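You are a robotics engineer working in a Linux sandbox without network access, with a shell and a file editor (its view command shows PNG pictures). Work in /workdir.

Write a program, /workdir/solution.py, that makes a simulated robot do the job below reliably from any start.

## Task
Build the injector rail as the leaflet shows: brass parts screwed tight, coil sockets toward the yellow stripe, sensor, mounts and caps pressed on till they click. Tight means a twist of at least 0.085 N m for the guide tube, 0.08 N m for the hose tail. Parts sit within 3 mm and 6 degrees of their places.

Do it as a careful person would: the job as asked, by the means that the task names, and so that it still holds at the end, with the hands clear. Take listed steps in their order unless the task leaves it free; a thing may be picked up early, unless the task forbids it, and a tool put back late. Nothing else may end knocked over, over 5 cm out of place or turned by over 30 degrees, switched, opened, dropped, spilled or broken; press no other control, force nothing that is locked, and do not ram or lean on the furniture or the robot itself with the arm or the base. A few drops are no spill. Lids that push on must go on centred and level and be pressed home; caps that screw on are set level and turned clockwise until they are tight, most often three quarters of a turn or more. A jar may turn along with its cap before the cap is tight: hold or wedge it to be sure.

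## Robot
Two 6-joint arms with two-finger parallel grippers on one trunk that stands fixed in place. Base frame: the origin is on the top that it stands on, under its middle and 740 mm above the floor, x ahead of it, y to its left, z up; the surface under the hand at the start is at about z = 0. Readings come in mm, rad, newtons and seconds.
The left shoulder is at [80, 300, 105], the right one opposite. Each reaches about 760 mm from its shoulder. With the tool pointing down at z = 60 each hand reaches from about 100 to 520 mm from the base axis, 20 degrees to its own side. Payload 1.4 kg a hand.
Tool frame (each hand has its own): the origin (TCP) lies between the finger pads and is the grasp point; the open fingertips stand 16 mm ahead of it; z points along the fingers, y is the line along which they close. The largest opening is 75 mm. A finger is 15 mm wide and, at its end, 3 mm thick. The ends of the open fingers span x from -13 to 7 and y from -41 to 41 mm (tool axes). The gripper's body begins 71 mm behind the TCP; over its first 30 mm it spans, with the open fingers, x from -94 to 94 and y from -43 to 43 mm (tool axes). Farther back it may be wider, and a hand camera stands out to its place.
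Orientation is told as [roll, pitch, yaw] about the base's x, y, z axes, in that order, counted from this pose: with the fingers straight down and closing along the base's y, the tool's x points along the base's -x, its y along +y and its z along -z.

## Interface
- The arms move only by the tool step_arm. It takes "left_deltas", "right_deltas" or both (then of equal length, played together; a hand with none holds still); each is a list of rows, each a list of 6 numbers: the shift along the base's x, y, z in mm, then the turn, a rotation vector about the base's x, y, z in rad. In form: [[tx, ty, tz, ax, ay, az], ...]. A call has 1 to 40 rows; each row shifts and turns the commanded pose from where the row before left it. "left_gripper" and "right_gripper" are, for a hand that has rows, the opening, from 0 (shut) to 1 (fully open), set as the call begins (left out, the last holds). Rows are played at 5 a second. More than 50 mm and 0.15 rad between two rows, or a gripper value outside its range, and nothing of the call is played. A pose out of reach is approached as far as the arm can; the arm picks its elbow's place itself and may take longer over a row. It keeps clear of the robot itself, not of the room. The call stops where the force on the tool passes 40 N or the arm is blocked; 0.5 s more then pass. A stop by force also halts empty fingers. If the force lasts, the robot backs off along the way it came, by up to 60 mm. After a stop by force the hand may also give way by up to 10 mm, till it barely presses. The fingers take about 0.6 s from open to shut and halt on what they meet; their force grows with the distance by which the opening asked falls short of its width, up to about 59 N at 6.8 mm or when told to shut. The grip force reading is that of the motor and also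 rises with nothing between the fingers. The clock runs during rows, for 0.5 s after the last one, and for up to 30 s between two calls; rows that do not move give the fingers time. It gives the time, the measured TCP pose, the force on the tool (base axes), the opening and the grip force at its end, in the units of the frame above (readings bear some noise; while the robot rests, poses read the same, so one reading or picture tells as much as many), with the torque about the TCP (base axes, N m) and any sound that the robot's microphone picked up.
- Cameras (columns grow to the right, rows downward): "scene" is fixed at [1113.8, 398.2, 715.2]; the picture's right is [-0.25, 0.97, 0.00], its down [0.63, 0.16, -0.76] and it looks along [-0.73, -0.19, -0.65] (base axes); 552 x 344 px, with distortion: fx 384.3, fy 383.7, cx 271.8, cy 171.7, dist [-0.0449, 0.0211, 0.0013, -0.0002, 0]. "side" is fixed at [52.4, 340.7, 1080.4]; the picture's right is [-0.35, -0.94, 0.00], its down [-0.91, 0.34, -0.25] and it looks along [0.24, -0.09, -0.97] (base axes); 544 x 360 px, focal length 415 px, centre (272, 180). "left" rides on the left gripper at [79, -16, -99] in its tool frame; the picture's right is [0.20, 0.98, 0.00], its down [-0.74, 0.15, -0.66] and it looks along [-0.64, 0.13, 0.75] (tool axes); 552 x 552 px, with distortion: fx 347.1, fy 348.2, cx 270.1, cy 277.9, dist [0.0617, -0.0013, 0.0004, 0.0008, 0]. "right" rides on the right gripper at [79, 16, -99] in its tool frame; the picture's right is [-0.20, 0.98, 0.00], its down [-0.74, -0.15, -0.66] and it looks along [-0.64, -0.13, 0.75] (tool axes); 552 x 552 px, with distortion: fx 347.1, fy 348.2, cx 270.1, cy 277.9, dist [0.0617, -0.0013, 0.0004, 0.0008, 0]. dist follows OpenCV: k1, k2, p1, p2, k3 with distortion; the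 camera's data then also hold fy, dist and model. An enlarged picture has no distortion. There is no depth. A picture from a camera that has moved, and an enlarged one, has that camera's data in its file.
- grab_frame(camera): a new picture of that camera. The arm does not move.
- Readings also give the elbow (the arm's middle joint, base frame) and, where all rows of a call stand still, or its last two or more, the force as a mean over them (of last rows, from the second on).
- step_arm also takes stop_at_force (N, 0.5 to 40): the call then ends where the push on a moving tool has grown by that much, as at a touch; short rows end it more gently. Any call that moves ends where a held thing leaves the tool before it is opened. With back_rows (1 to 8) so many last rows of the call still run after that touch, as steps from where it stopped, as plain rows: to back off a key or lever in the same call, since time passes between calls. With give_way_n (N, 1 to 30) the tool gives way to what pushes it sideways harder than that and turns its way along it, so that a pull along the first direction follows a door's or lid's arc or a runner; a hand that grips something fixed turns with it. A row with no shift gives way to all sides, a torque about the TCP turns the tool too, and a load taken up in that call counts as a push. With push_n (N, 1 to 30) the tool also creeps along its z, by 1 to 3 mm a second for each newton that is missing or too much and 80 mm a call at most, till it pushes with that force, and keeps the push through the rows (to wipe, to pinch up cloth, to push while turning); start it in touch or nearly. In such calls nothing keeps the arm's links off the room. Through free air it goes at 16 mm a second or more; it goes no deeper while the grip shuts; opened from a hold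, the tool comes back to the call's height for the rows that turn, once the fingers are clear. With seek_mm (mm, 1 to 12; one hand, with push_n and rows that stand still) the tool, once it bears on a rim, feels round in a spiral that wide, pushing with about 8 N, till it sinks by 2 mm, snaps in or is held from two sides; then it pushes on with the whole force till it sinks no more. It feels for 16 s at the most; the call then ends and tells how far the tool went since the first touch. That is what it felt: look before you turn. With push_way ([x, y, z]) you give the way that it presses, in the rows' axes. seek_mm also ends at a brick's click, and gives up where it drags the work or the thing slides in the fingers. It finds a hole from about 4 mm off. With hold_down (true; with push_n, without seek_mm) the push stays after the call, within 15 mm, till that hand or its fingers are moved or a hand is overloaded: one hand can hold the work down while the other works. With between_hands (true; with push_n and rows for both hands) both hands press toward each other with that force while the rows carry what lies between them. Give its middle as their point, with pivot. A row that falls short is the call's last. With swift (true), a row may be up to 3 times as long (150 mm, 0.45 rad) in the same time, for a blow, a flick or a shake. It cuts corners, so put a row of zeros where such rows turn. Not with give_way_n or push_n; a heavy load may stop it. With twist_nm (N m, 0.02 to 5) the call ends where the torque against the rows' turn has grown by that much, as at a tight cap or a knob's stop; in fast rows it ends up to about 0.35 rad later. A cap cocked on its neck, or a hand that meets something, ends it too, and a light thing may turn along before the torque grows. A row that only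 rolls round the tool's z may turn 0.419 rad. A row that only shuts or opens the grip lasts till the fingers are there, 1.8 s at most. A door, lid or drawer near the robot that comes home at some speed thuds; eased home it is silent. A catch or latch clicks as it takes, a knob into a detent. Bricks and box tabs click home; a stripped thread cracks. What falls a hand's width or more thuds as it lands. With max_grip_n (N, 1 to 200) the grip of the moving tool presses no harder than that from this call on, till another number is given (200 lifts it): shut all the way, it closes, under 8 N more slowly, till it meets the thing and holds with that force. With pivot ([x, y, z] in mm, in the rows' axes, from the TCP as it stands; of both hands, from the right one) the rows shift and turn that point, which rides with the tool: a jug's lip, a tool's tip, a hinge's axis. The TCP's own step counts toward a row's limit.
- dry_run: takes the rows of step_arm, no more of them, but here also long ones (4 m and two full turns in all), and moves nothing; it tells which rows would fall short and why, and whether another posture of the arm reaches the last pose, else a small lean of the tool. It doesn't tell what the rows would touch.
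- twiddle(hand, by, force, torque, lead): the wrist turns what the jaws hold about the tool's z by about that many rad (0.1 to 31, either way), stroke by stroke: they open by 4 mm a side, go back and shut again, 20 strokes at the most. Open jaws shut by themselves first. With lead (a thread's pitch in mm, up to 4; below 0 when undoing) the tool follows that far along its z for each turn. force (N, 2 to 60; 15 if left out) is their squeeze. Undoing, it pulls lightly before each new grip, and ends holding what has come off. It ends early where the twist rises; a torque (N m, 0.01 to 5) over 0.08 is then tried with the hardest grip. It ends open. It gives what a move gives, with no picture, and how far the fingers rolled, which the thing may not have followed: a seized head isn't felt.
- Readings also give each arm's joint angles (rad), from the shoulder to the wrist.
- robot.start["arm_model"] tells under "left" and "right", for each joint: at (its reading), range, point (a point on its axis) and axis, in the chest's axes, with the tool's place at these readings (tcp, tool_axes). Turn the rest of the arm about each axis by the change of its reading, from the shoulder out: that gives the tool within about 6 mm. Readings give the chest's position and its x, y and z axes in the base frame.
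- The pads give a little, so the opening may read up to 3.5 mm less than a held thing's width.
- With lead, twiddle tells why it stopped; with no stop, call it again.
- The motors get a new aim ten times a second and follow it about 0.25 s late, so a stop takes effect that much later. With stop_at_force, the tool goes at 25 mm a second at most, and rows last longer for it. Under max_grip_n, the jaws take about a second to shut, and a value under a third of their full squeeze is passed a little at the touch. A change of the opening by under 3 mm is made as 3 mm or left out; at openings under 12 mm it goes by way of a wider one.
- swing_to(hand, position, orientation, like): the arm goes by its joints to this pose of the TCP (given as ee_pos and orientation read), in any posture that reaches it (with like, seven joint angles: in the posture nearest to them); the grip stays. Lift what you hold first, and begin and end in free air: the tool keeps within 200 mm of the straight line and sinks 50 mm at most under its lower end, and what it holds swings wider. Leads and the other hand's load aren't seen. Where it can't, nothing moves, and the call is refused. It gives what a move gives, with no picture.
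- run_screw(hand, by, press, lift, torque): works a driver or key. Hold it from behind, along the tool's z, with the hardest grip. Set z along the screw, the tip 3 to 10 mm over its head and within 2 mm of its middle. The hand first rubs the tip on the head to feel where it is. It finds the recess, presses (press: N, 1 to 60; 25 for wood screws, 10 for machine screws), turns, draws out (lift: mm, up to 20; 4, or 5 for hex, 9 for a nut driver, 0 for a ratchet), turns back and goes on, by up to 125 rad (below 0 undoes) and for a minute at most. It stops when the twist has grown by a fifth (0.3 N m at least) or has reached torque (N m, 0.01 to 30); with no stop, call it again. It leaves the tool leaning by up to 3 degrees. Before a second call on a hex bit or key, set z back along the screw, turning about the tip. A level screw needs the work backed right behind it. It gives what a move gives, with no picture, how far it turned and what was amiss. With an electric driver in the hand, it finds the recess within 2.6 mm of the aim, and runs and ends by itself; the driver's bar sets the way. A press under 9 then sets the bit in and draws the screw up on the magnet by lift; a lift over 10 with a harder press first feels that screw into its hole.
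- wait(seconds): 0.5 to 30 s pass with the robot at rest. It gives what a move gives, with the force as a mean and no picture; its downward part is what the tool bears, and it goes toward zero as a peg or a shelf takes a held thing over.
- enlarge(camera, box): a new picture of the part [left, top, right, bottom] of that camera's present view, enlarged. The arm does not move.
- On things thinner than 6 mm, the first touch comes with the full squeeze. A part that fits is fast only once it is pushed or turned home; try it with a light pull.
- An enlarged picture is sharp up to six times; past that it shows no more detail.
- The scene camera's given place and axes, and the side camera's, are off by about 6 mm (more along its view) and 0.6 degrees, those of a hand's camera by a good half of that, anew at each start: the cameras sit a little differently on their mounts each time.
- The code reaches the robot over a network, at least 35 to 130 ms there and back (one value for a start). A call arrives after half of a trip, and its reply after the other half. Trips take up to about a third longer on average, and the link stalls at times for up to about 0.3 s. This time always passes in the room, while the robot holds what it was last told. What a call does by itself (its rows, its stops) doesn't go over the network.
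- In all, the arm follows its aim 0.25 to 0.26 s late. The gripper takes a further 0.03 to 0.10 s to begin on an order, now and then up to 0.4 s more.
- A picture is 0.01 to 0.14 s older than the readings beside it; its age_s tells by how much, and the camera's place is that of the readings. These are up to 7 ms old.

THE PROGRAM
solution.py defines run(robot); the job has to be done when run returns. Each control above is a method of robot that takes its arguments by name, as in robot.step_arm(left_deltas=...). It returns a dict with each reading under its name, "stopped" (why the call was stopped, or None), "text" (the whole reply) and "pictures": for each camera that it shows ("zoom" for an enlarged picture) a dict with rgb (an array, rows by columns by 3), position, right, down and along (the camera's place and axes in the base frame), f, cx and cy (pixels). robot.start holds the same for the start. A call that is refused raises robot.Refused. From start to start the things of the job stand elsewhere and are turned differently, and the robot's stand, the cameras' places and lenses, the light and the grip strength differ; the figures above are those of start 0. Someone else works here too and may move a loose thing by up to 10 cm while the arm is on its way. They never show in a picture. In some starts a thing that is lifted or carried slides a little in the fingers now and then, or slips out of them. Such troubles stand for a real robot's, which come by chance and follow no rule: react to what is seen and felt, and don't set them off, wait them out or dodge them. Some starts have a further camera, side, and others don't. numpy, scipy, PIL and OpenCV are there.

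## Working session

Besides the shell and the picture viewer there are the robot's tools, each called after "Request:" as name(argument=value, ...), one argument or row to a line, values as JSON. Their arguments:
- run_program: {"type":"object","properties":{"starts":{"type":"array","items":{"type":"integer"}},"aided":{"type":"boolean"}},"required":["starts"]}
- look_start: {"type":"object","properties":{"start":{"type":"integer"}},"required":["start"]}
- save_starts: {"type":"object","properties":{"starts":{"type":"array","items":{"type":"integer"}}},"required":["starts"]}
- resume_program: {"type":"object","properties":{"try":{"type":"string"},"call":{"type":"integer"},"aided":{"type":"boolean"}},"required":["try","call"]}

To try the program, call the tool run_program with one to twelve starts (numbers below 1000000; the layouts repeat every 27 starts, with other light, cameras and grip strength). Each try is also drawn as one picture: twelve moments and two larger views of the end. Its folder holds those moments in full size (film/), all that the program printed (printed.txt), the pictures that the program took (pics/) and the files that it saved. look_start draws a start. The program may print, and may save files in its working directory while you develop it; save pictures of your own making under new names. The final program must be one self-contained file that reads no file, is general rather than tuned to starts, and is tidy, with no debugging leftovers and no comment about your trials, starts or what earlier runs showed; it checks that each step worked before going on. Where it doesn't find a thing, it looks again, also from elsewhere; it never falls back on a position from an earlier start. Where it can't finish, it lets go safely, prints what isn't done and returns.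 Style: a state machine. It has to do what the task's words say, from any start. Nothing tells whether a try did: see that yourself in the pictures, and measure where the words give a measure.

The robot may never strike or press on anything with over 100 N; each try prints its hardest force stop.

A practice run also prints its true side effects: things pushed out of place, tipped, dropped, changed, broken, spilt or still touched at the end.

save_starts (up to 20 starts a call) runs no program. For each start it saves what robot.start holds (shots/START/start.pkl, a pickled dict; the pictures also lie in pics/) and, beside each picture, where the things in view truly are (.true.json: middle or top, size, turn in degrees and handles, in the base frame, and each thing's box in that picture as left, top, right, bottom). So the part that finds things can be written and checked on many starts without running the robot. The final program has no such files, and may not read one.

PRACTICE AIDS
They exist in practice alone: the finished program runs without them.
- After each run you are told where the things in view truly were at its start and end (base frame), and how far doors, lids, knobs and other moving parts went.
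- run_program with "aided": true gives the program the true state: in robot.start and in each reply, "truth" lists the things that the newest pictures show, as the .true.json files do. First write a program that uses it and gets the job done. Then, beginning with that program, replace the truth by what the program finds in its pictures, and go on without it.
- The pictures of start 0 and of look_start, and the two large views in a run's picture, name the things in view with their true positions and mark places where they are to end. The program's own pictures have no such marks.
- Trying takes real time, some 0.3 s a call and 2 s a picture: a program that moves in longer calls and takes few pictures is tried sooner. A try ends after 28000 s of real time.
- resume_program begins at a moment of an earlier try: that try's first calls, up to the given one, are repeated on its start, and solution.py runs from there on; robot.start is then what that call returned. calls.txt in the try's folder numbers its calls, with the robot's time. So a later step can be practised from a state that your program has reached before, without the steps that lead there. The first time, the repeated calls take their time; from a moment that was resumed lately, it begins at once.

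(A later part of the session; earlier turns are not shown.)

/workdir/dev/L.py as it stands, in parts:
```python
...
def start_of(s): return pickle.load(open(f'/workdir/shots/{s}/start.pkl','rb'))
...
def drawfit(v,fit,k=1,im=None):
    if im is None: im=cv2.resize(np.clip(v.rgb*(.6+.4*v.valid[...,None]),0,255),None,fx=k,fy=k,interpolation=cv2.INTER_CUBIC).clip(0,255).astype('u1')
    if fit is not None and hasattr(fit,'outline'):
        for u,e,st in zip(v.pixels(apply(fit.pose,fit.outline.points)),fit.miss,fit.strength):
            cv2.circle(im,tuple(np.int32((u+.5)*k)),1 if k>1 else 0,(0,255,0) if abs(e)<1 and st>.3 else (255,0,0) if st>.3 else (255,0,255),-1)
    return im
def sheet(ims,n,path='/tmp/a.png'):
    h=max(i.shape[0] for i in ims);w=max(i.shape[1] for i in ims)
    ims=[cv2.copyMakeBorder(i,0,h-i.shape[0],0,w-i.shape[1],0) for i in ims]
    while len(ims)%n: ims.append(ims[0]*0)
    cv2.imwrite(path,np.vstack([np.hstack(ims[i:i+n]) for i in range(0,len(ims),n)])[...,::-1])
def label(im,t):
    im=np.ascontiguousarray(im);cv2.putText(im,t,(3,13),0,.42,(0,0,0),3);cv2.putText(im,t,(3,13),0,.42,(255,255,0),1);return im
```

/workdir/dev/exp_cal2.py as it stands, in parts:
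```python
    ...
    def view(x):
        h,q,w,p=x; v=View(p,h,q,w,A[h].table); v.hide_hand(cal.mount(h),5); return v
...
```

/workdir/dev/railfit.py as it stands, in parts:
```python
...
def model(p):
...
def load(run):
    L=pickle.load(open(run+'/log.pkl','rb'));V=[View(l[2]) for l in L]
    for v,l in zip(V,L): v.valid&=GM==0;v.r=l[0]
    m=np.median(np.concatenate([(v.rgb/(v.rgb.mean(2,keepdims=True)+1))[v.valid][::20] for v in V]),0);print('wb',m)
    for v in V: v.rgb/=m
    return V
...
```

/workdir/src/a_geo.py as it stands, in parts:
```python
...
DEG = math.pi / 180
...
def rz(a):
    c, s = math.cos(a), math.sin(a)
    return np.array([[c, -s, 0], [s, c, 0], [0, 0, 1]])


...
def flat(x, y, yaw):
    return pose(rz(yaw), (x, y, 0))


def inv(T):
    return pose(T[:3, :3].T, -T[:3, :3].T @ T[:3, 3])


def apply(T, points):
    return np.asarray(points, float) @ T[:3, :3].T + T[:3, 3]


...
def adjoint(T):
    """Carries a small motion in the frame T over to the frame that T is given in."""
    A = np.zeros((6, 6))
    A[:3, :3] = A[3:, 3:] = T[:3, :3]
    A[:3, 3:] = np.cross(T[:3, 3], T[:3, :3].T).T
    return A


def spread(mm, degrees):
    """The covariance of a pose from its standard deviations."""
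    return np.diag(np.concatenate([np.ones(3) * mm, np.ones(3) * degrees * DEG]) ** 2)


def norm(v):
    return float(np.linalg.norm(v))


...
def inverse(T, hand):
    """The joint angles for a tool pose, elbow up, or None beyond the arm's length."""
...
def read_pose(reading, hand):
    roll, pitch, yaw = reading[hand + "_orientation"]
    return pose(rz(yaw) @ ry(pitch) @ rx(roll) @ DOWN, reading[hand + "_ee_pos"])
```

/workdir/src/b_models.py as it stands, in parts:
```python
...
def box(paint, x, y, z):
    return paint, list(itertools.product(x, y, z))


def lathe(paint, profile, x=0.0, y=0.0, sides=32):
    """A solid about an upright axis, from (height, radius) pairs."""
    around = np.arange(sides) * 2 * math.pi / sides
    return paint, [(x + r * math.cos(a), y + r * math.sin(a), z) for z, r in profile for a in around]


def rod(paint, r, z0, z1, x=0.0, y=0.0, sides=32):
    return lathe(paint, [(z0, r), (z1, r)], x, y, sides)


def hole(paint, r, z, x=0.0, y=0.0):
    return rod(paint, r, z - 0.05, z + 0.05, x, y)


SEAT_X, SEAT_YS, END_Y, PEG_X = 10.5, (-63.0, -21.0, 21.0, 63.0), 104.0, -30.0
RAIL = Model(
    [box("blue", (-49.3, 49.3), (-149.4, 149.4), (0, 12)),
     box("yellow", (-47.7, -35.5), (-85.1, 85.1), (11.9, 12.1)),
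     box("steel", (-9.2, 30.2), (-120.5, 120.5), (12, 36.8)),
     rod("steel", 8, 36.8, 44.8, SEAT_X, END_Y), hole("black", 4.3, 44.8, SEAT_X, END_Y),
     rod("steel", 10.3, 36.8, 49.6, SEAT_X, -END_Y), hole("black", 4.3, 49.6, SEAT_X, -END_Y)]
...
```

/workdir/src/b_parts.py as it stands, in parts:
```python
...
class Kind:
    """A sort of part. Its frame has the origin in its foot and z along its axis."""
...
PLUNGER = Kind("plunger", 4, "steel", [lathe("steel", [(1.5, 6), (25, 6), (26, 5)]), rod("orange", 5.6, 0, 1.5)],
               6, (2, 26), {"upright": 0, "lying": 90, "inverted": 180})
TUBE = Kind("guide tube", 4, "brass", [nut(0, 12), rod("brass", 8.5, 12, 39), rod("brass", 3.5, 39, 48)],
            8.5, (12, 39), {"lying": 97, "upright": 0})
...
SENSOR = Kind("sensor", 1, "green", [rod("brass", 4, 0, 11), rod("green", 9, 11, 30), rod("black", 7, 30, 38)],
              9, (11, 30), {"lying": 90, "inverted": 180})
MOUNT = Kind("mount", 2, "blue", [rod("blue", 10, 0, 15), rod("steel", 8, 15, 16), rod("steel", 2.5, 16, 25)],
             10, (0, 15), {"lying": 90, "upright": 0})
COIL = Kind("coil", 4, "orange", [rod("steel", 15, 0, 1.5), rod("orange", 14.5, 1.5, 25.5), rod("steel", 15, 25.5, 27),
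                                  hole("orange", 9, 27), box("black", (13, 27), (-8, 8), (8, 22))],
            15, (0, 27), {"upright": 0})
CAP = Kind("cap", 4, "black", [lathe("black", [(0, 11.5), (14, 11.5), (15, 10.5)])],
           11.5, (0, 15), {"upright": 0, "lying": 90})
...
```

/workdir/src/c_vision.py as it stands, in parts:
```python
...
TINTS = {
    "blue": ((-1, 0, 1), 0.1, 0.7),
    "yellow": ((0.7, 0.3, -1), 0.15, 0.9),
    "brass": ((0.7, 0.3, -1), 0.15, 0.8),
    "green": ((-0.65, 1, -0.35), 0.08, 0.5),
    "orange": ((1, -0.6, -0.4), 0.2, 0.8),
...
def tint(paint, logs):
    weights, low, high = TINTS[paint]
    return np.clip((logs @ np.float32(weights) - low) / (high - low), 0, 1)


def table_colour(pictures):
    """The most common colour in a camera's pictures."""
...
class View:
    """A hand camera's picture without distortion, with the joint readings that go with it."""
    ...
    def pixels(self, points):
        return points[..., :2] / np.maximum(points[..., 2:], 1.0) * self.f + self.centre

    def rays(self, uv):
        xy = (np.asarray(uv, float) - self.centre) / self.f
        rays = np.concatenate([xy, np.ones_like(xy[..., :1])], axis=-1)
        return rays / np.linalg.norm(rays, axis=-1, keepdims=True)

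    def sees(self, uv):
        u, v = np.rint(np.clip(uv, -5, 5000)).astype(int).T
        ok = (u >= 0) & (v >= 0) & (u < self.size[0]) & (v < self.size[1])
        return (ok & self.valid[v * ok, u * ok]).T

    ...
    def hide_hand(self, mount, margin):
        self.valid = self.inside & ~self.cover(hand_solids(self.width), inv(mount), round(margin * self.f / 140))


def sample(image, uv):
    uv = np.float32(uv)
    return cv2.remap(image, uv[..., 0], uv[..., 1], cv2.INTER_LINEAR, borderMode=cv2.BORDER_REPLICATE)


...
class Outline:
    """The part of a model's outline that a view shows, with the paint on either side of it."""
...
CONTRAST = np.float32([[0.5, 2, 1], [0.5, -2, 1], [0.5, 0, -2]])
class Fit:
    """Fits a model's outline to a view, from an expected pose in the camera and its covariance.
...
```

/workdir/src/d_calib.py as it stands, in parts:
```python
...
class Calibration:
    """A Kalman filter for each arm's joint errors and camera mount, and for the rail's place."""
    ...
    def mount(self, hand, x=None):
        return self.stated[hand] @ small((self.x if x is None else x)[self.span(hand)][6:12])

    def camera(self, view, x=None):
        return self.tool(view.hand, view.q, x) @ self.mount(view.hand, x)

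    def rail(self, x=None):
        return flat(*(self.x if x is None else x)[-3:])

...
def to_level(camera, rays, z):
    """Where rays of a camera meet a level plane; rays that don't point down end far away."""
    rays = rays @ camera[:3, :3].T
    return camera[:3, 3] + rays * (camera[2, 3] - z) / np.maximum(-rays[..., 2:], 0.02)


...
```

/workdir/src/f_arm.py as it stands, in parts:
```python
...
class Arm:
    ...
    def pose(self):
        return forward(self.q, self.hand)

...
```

View /tmp/z8.png

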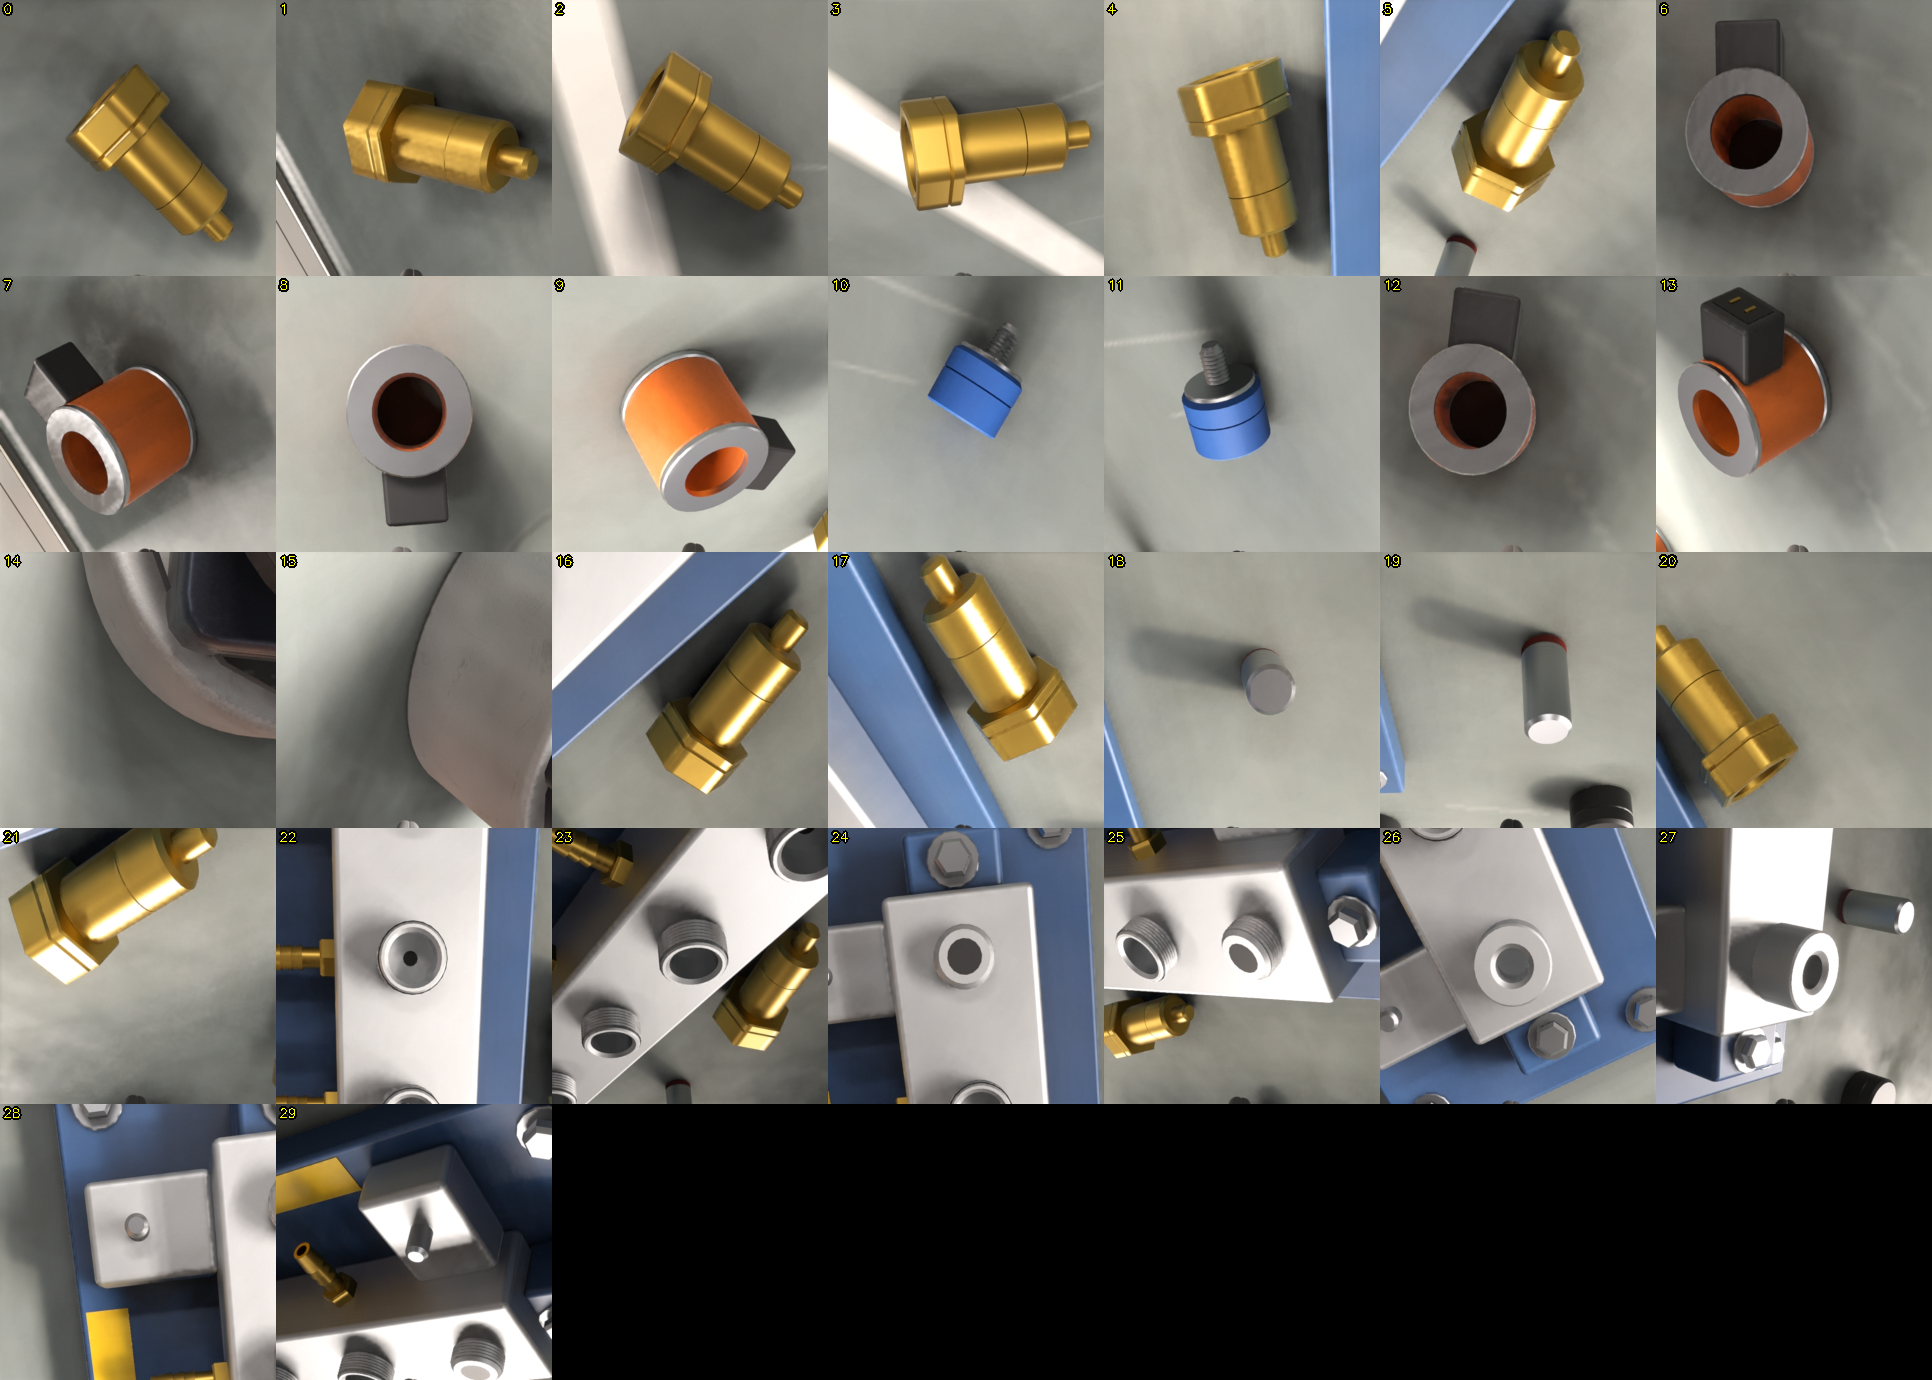

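View /tmp/z0.png

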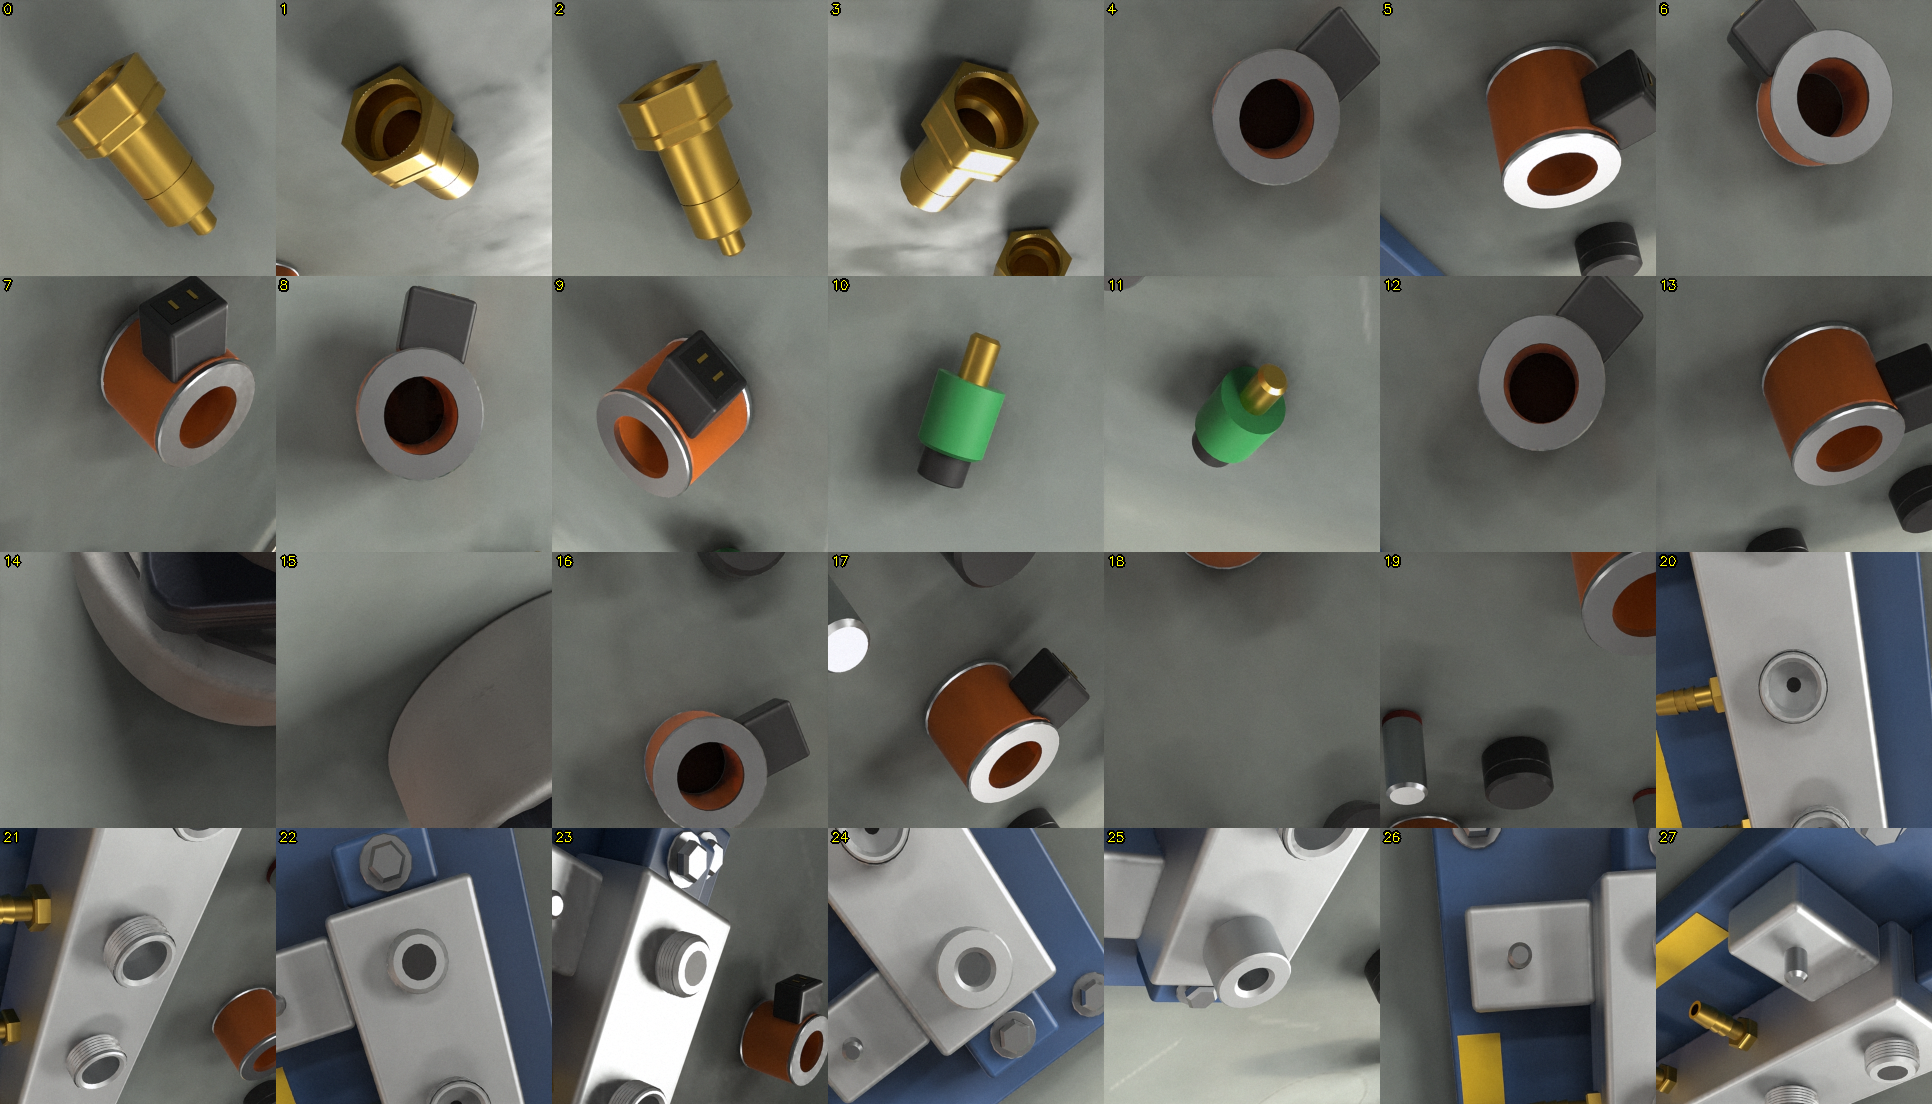

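View /tmp/z11.png

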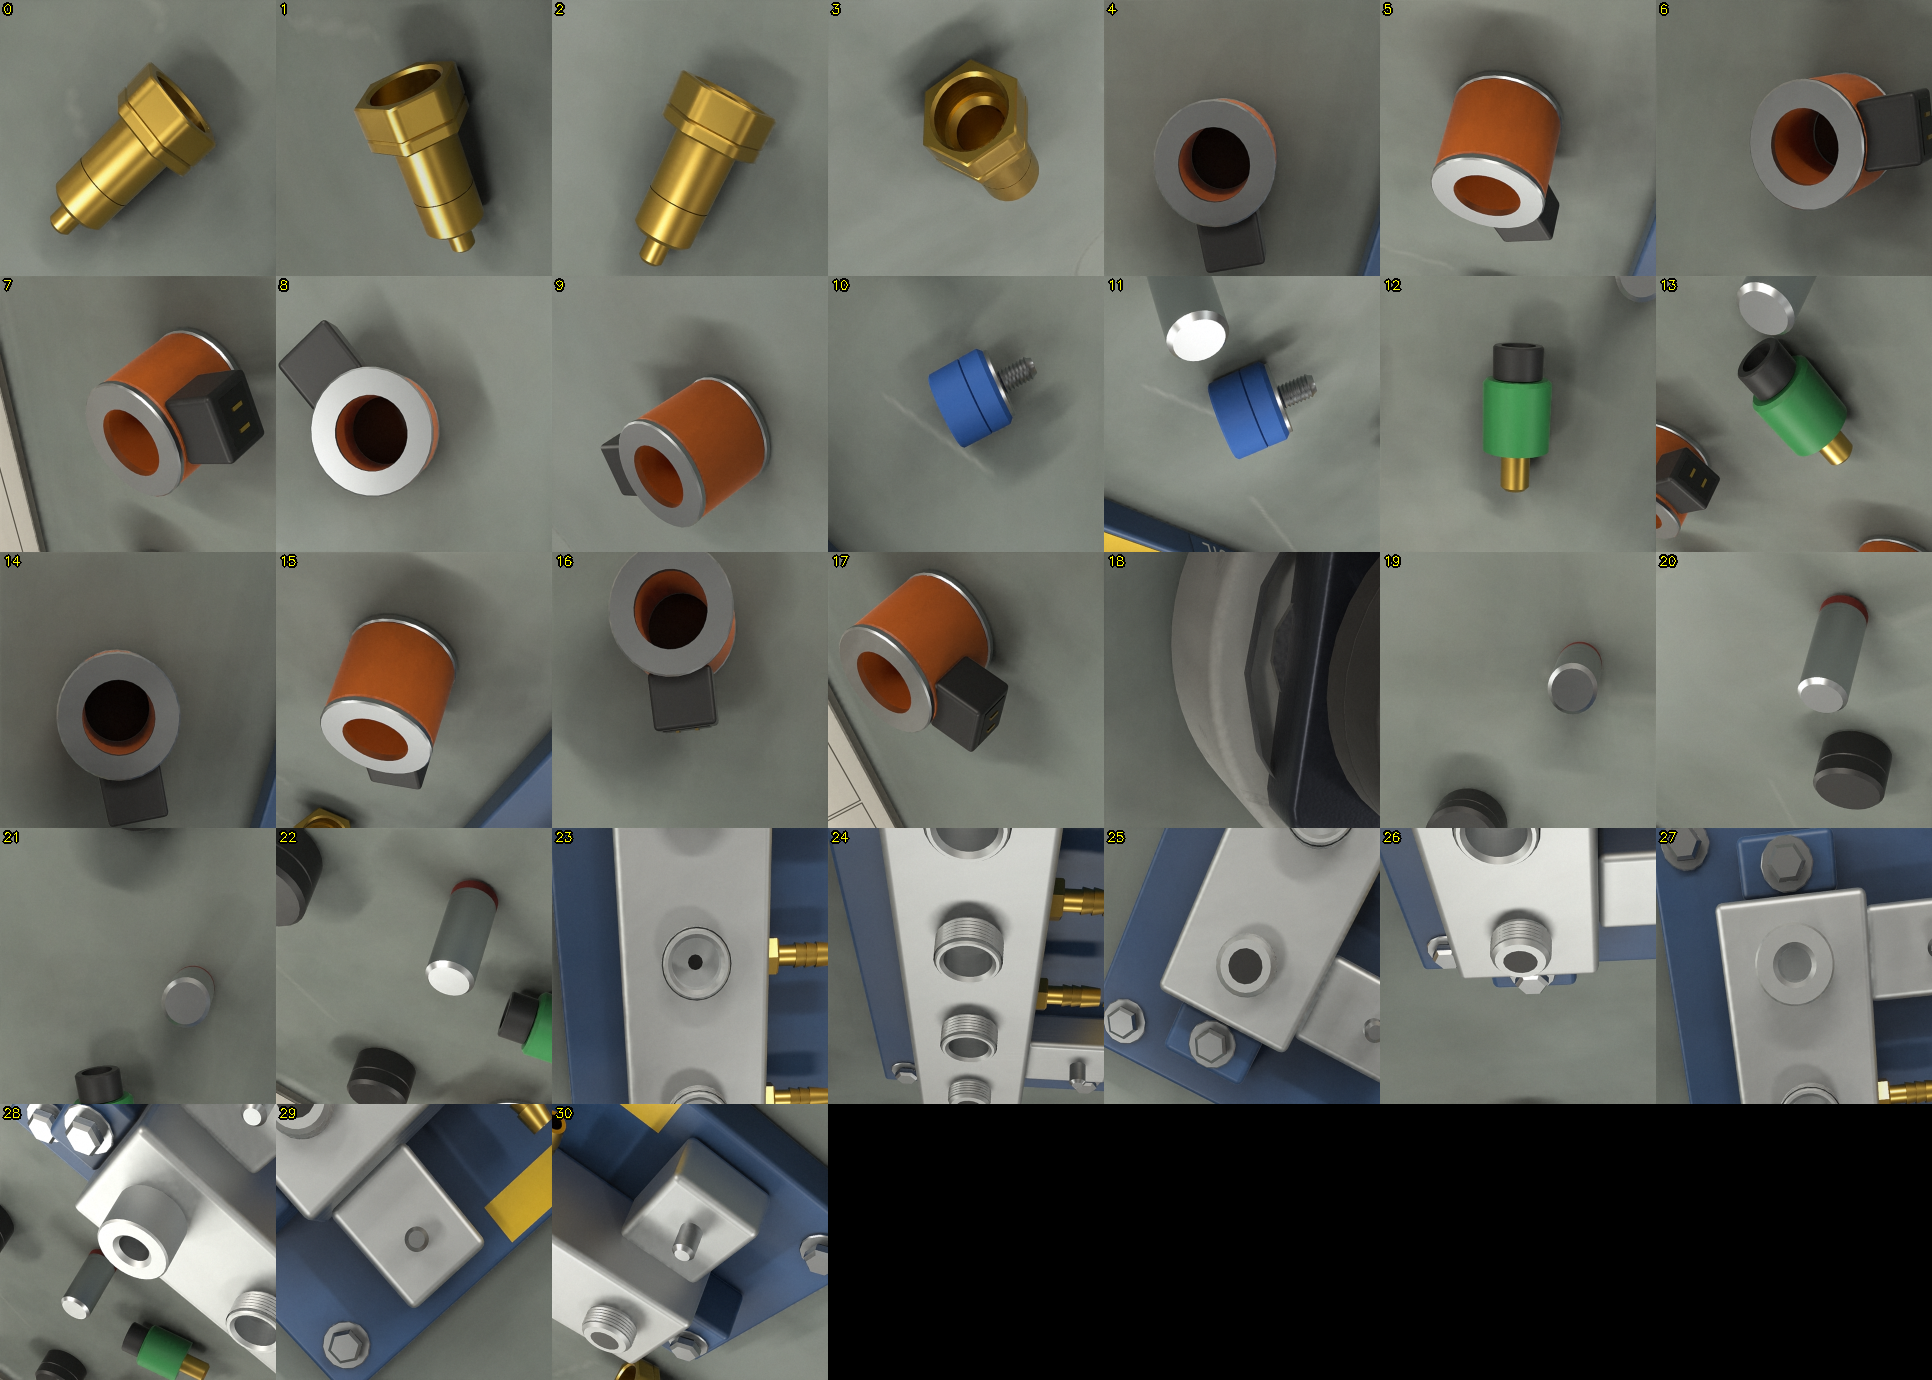

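```bash
cd /workdir && python - <<'E'
import pickle,collections
L=pickle.load(open('dev/layouts.pkl','rb'))
print(type(L), list(L.keys())[:3] if isinstance(L,dict) else len(L))
seen=collections.defaultdict(list)
for s,v in (L.items() if isinstance(L,dict) else enumerate(L)):
    for t in v: seen[t['name']].append(t)
for k,v in seen.items(): print(k,len(v),v[0])
E
cat dev/err2.py | head -40
```

```text
<class 'dict'> [0, 1, 2]
plunger 114 {'name': 'plunger', 'centre': [505.0, 112.0, 13.0], 'size': [12.0, 12.0, 26.0], 'yaw': -59.0, 'tilt': 0, 'foot_top_z': [0.0, 26.0]}
injector coil 116 {'name': 'injector coil', 'centre': [173.0, 92.0, 14.0], 'size': [30.0, 42.0, 27.0], 'yaw': 153.0, 'tilt': 0, 'foot_top_z': [0.0, 27.0]}
guide tube 116 {'name': 'guide tube', 'centre': [351.0, 483.0, 10.0], 'size': [23.0, 27.0, 48.0], 'yaw': -8.0, 'tilt': 97, 'foot_top_z': [-4.0, 25.0]}
coil cap 116 {'name': 'coil cap', 'centre': [352.0, -183.0, 8.0], 'size': [23.0, 23.0, 15.0], 'yaw': -120.0, 'tilt': 0, 'foot_top_z': [0.0, 15.0]}
hose tail 2 {'name': 'hose tail', 'centre': [409.0, 90.0, 10.0], 'size': [23.0, 27.0, 40.0], 'yaw': 94.0, 'tilt': 102, 'foot_top_z': [-5.0, 26.0]}
exec(open('/workdir/dev/L.py').read())
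from scipy.optimize import least_squares
D={}
for run,s in (('011',0),('011',8),('011',11),('006',0),('006',2),('006',4)):
    V,cal=load_survey(s,run);find_rail(V,cal)
    for v in V:
        T,J,S=cal.expect(v,cal.rail)
        if rail_marks_shown(v,cal)<5: continue
        A=adjoint(inv(T));f=Fit(v,RAIL,T,A@spread(np.ones(3)*6,np.ones(3)*2)@A.T,12)
        if f.support>.6: D.setdefault((run,s),[cal,[]])[1].append((v.hand,v.q,f.pose,f.information,v.r))
pickle.dump({k:(c.stated,c.x,d) for k,(c,d) in D.items()},open('dev/err2.pkl','wb'))
```

```bash
cd /workdir && cat > src/d_match.py <<'E'
def edge_field(logs):
    """Edges as vectors of twice their angle, so that it doesn't matter which side is the brighter."""
    dx, dy = (cv2.Sobel(logs @ CONTRAST, -1, *d) / 8 for d in ((1, 0), (0, 1)))
    a, b = (dx * dx - dy * dy).sum(2), 2 * (dx * dy).sum(2)
    size = np.hypot(a, b) + 1e-9
    return [c * np.minimum(np.sqrt(size) / 0.07, 1) / size for c in (a, b)]


class Patch:
    """The piece of a view around a point of the table, at one pixel a millimetre."""

    HALF = 36

    def __init__(self, view, xy, reach):
        self.view, self.xy, self.reach = view, np.array(xy[:2], float), round(reach)
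        self.to_camera = inv(view.camera)
        place = apply(self.to_camera, (*self.xy, 10))
        self.uv, self.scale = view.pixels(place), view.f / max(place[2], 20)
        steps = np.arange(-self.HALF - self.reach, self.HALF + self.reach + 1) * self.scale
        uv = self.uv + np.stack(np.meshgrid(steps, steps), -1)
        self.shown = np.float32(view.sees(uv))
        logs = sample(cv2.blur(view.logs, (round(self.scale) | 1,) * 2), uv)
        if self.shown.any():
            logs -= np.median(logs.mean(2)[self.shown > 0])
        self.tints = {paint: tint(paint, logs) * self.shown for paint in TINTS}
        self.edges = [e * self.shown for e in edge_field(logs)]

    def spots(self, T, points):
        return (self.view.pixels(apply(T, points)) - self.uv) / self.scale + self.HALF

    def colour_score(self, model, T):
        size = (2 * self.HALF + 1,) * 2
        labels = np.full(size, 255, np.uint8)
        for k in np.argsort(-np.linalg.norm(apply(T, model.centres), axis=1)):
            cv2.fillConvexPoly(labels, cv2.convexHull(np.int32(self.spots(T, model.corners[k]) * 8)), int(k), shift=3)
        around = cv2.dilate(np.uint8(labels < 255), np.ones((9, 9))) * (labels == 255)
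        score, area = 0.0, 0.0
        for paint in TINTS.keys() & set(model.paints):
            own = np.float32(np.isin(labels, np.flatnonzero(model.paints == paint)))
            pattern = own - around * min(1.0, 2 * own.sum() / (around.sum() + 1))
            score = score + cv2.matchTemplate(self.tints[paint], np.float32(pattern), cv2.TM_CCORR)
            area += own.sum()
        return score / (area + 1)

    def edge_score(self, model, T):
        outline = Outline(self.view, model, T)
        u, v = np.clip(np.rint(self.spots(T, outline.points)), 0, 2 * self.HALF).astype(int).T
        x, y = outline.normals.T
        score = 0.0
        for field, part in zip(self.edges, (x * x - y * y, 2 * x * y)):
            pattern = np.zeros((2 * self.HALF + 1,) * 2, np.float32)
            np.add.at(pattern, (v, u), part * outline.weight)
            score = score + cv2.matchTemplate(field, pattern, cv2.TM_CCORR)
        return score / (outline.weight.sum() + 3)

    def match(self, kind, stance, yaws=None):
        """The best score of a part in that stance near the point, and its place on the table."""
        if yaws is None:
            yaws = np.arange(0, 360, 12) * DEG if stance == "lying" or kind is COIL else [0.0]
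        best = (-1.0, flat(*self.xy, 0))
        for yaw in yaws:
            T = self.to_camera @ flat(*self.xy, yaw) @ kind.stances[stance]
            score = (self.edge_score if kind.paint == "steel" else self.colour_score)(kind.model, T)
            _, top, _, at = cv2.minMaxLoc(score)
            if top > best[0]:
                ray = self.view.rays(self.uv + (np.array(at) - self.reach) * self.scale)
                best = (top, flat(*to_level(self.view.camera, ray, 10)[:2], yaw))
        return best
E
cat > dev/dims.py <<'E'
exec(open('/workdir/dev/L.py').read())
from scipy.optimize import least_squares
K=dict(t=(TUBE,'lying'),c=(COIL,'upright'),s=(SENSOR,'lying'),m=(MOUNT,'lying'),p=(PLUNGER,'upright'),k=(CAP,'upright'))
WH={0:'ttttccccccsscc..cc.k',8:'ttttttccccmmcc..ttpptt',11:'ttttccccccmmsscccc.pppp'}
VZ=[]
for s,w in WH.items():
    log,x,P=pickle.load(open(f'runs/011_start{s}/zoom.pkl','rb'));cal=Calibration(start_of(s));cal.x=x;cal.P=P
    tc=table_colour([l[3] for l in log[::2]])
    off=len(log)%2
    for i,(h,r,_,p) in enumerate(log[1::2]):
        v=View(p,h,inverse(read_pose(r,h),h),r[h+'_gripper_width'],tc);v.camera=cal.camera(v);v.tag=(s,i,w[i] if i<len(w) else 'R');v.rail=cal.rail()
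        v.full=View(log[2*i][3],h,v.q,v.width,tc);v.full.camera=v.camera;v.full.hide_hand(cal.mount(h),5);VZ.append(v)
pickle.dump([v.__dict__|{'full':v.full.__dict__} for v in VZ],open('/tmp/vz.pkl','wb'))
ims=[]
for v in VZ:
    if v.tag[2] not in K: continue
    kind,st=K[v.tag[2]];xy=to_level(v.camera,v.rays([276,276]),10)
    t0=time.time();sc,pl=Patch(v,xy,14).match(kind,st);t1=time.time()
    T=inv(v.camera)@pl@kind.stances[st];A=adjoint(inv(pl@kind.stances[st])@pl)
    f=Fit(v,kind.model,T,A@spread(np.array([3,3,1.5]),np.array([1,1,10]))@A.T,20)
    ims.append(label(cv2.resize(drawfit(v,f,2),(270,270),interpolation=cv2.INTER_AREA),'%s %.2f %.2f'%(v.tag,sc,f.support)))
print(t1-t0);sheet(ims[::2][:28],7)
E
python dev/dims.py
```

```text
0.007176637649536133
```

View /tmp/a.png

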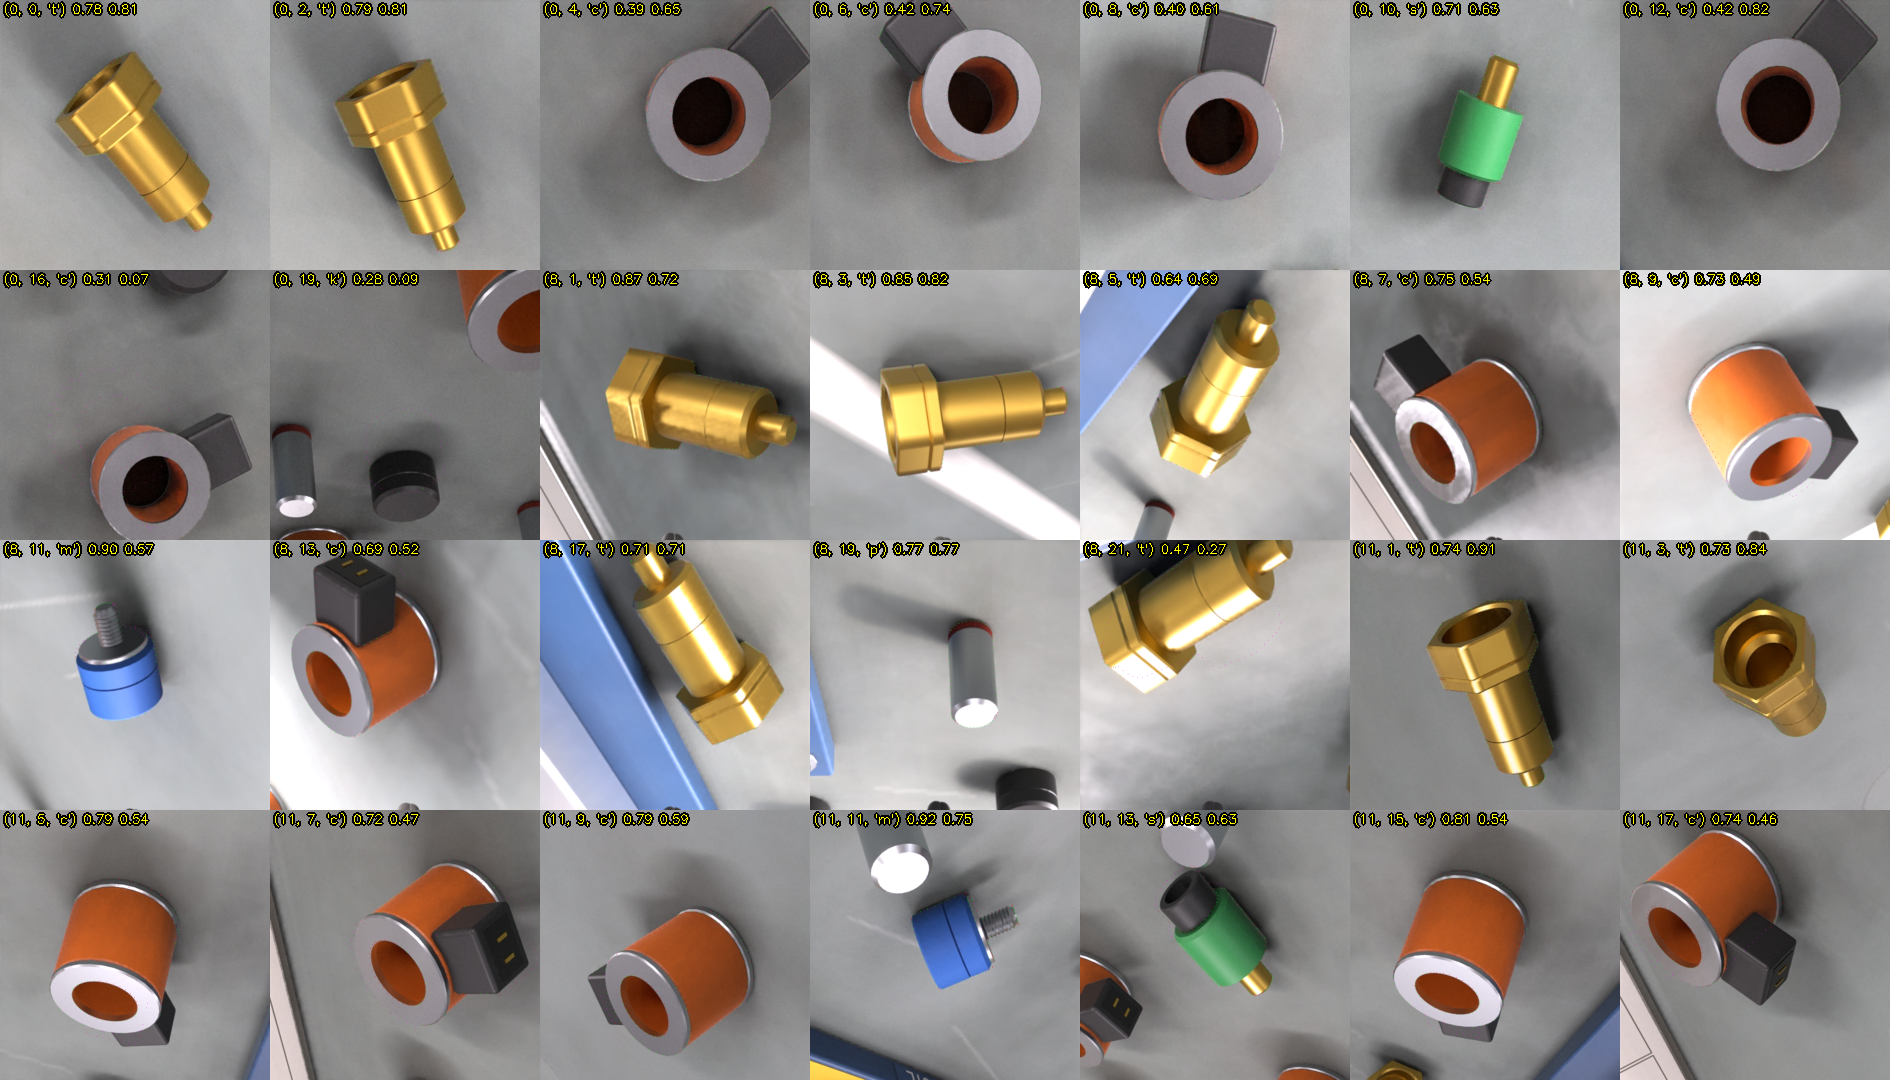

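```bash
cd /workdir && cat > dev/dims2.py <<'E'
exec(open('/workdir/dev/L.py').read())
def mk(d):
    v=View.__new__(View);v.__dict__.update(d);return v
VZ=[mk(d) for d in pickle.load(open('/tmp/vz.pkl','rb'))]
def hexa(r,z0,z1):
    p,pts=rod('brass',r,z0,z1,sides=6);return p,np.array(pts)@rz(30*DEG).T
DEF={
 't':(dict(hr=13.3,hz=12,r=8.5,z=38,ch=1,tr=3.5,L=48,tilt=97),lambda hr,hz,r,z,ch,tr,L,tilt:([hexa(hr,0,hz),lathe('brass',[(hz,r),(z,r),(z+ch,r-ch)]),lathe('brass',[(z+ch,tr),(L-.8,tr),(L,tr-.8)])],'lying',tilt)),
 'c':(dict(R=15,t=1.5,r=14.5,hr=8.7,sx=27,sy=7.5,s0=10,s1=25,L=27),lambda R,t,r,hr,sx,sy,s0,s1,L:([rod("steel",R,0,t),rod("orange",r,t,L-t),rod("steel",R,L-t,L),hole("orange",hr,L),box("black",(12,sx),(-sy,sy),(s0,s1))],'upright',0)),
 's':(dict(tr=4,a=11,r=9,b=30,kr=6.5,L=38),lambda tr,a,r,b,kr,L:([lathe("brass",[(0,tr-.7),(.7,tr),(a,tr)]),rod("green",r,a,b),rod("black",kr,b,L)],'lying',90)),
 'm':(dict(r=10,a=14,ch=1,wr=8.5,w=1,sr=3,L=25),lambda r,a,ch,wr,w,sr,L:([lathe("blue",[(0,r),(a,r),(a+ch,r-ch)]),rod("steel",wr,a+ch,a+ch+w),rod("steel",sr,a+ch+w,L)],'lying',90)),
 'p':(dict(r=6,a=2,rr=5.9,L=26,ch=1),lambda r,a,rr,L,ch:([lathe("steel",[(a,r),(L-ch,r),(L,r-ch)]),rod("orange",rr,0,a),hole('shine',r-ch,L)],'upright',0)),
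}
for key in sys.argv[1]:
    par,fn=DEF[key]
    def kind_of(p):
        so,st,t=fn(**p);return Kind('x',1,'steel' if key=='p' else 'x',so,1,(0,1),{st:t}),st
    kind,st=kind_of(par);W=[]
    for v in VZ:
        if v.tag[2]!=key: continue
        sc,pl=Patch(v,to_level(v.camera,v.rays([276,276]),10),14).match(kind,st,np.arange(0,360,12)*DEG if key!='p' else None)
        A=adjoint(inv(kind.stances[st]));S=A@spread(np.array([3,3,1.]),np.array([.5,.5,10]))@A.T
        f=Fit(v,kind.model,inv(v.camera)@pl@kind.stances[st],S,20)
        if f.support>.42: W.append([v,S,v.camera@f.pose@inv(kind.stances[st])])
    W=W[:12]
    def score(p,keep=False):
        kind,st=kind_of(p);tot=0;sup=[];ims=[]
        for w in W:
            v,S,pl=w;fl=flat(*pl[:2,3],math.atan2(pl[1,0],pl[0,0]))
            f=Fit(v,kind.model,inv(v.camera)@fl@kind.stances[st],S,5,first=inv(v.camera)@pl@kind.stances[st])
            if keep: w[2]=v.camera@f.pose@inv(kind.stances[st]);sup.append(f.support);ims.append(drawfit(v,f,2)[100:-100,100:-100])
            tot+=(f.outline.weight*f.strength/(1+(f.miss/1.3)**2)).sum()/f.length-.003*f.surprise**2
        return (tot/len(W),np.array(sup),np.array([w[2][2,3] for w in W]),ims) if keep else tot/len(W)
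    for step in (.8,.4,.25):
        for k in par:
            best=score(par)
            for sg in (1,-1):
                while True:
                    q=dict(par);q[k]+=sg*step
                    try: s=score(q)
                    except Exception: break
                    if s>best+.001: best,par=s,q
                    else: break
        o=score(par,True)
    print(key,len(W),{k:round(x,2) for k,x in par.items()},*o[:3]);pickle.dump(o[3],open(f'/tmp/dims_{key}.pkl','wb'))
E
export OMP_NUM_THREADS=1 OPENBLAS_NUM_THREADS=1; (python dev/dims2.py tsp > /tmp/o1 2>&1 &) ; python dev/dims2.py cm; sleep 20; cat /tmp/o1
```

```text
c 12 {'R': 15, 't': 1.65, 'r': 14.9, 'hr': 8.7, 'sx': 27, 'sy': 7.9, 's0': 10.25, 's1': 23.0, 'L': 26.6} 0.6518537670798562 [0.78 0.6  0.82 0.65 0.74 0.77 0.84 0.66 0.61 0.85 0.7  0.8 ] [-1.47 -2.21 -2.84 -1.71  1.45  0.23 -1.03 -1.96 -1.87 -1.6  -1.06  0.88]
m 4 {'r': 10, 'a': 14, 'ch': 1, 'wr': 8.9, 'w': 0.6, 'sr': 2.2, 'L': 25} 0.6496545920773976 [0.49 0.86 0.72 0.78] [2.09 2.83 0.22 0.65]
t 12 {'hr': 13.3, 'hz': 11.75, 'r': 8.5, 'z': 38.8, 'ch': 1.4, 'tr': 3.5, 'L': 48, 'tilt': 97.4} 0.7384836130322876 [0.94 0.89 0.93 0.85 0.85 0.86 0.96 0.95 0.73 0.75 0.83 0.75] [-2.69 -0.46 -2.07 -0.14 -2.35 -1.4   0.39  1.62 -2.2  -1.92 -2.99 -2.34]
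s 4 {'tr': 4, 'a': 10.75, 'r': 9, 'b': 29.2, 'kr': 6.5, 'L': 36.8} 0.7644102674205313 [0.8  0.87 0.89 0.82] [ 0.13  0.35 -2.77 -2.45]
p 6 {'r': 6, 'a': 2.4, 'rr': 5.9, 'L': 25.45, 'ch': 1} 0.7158883240058408 [0.58 0.88 0.67 0.85 0.62 0.91] [ 0.15 -0.07 -0.33 -1.11  0.06 -1.25]
```

```bash
cd /workdir && cat > dev/dims3.py <<'E'
exec(open('/workdir/dev/L.py').read())
def mk(d):
    v=View.__new__(View);v.__dict__.update(d);return v
VZ=[mk(d) for d in pickle.load(open('/tmp/vz.pkl','rb'))]
ims=[]
def circ(x,y,z,r): return [(x+r*math.cos(a),y+r*math.sin(a),z) for a in np.linspace(0,6.28,24)]
for v in VZ:
    if v.tag[2]!='R' or v.tag[0]==0: continue
    F=mk(v.full);T=inv(v.camera)@v.rail;A=adjoint(inv(T))
    f=Fit(F,RAIL,T,A@spread(np.ones(3)*3,np.ones(3)*1)@A.T,8)
    im=np.clip(v.rgb*.8,0,255).astype('u1').copy()
    pts=[]
    for y in SEAT_YS: pts+=circ(SEAT_X,y,44.9,6.5)+circ(SEAT_X,y,36.8,8.5)
    pts+=circ(SEAT_X,104,44.8,4.3)+circ(SEAT_X,104,36.8,8)+circ(SEAT_X,-104,49.6,4.3)+circ(SEAT_X,-104,49.6,10.3)+circ(-30,104,24.6,3)+circ(-30,104,33,2)
    for u in v.pixels(apply(f.pose,pts)): cv2.circle(im,tuple(np.int32(u+.5)),1,(255,0,0),-1)
    for u in v.pixels(apply(f.pose,Outline(v,RAIL,f.pose).points)): cv2.circle(im,tuple(np.int32(u+.5)),1,(0,255,0),-1)
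    ims.append(label(im[66:-66,66:-66],'%s %.2f'%(v.tag,f.support)))
sheet(ims,4)
E
python dev/dims3.py
```

```text
(no output)
```

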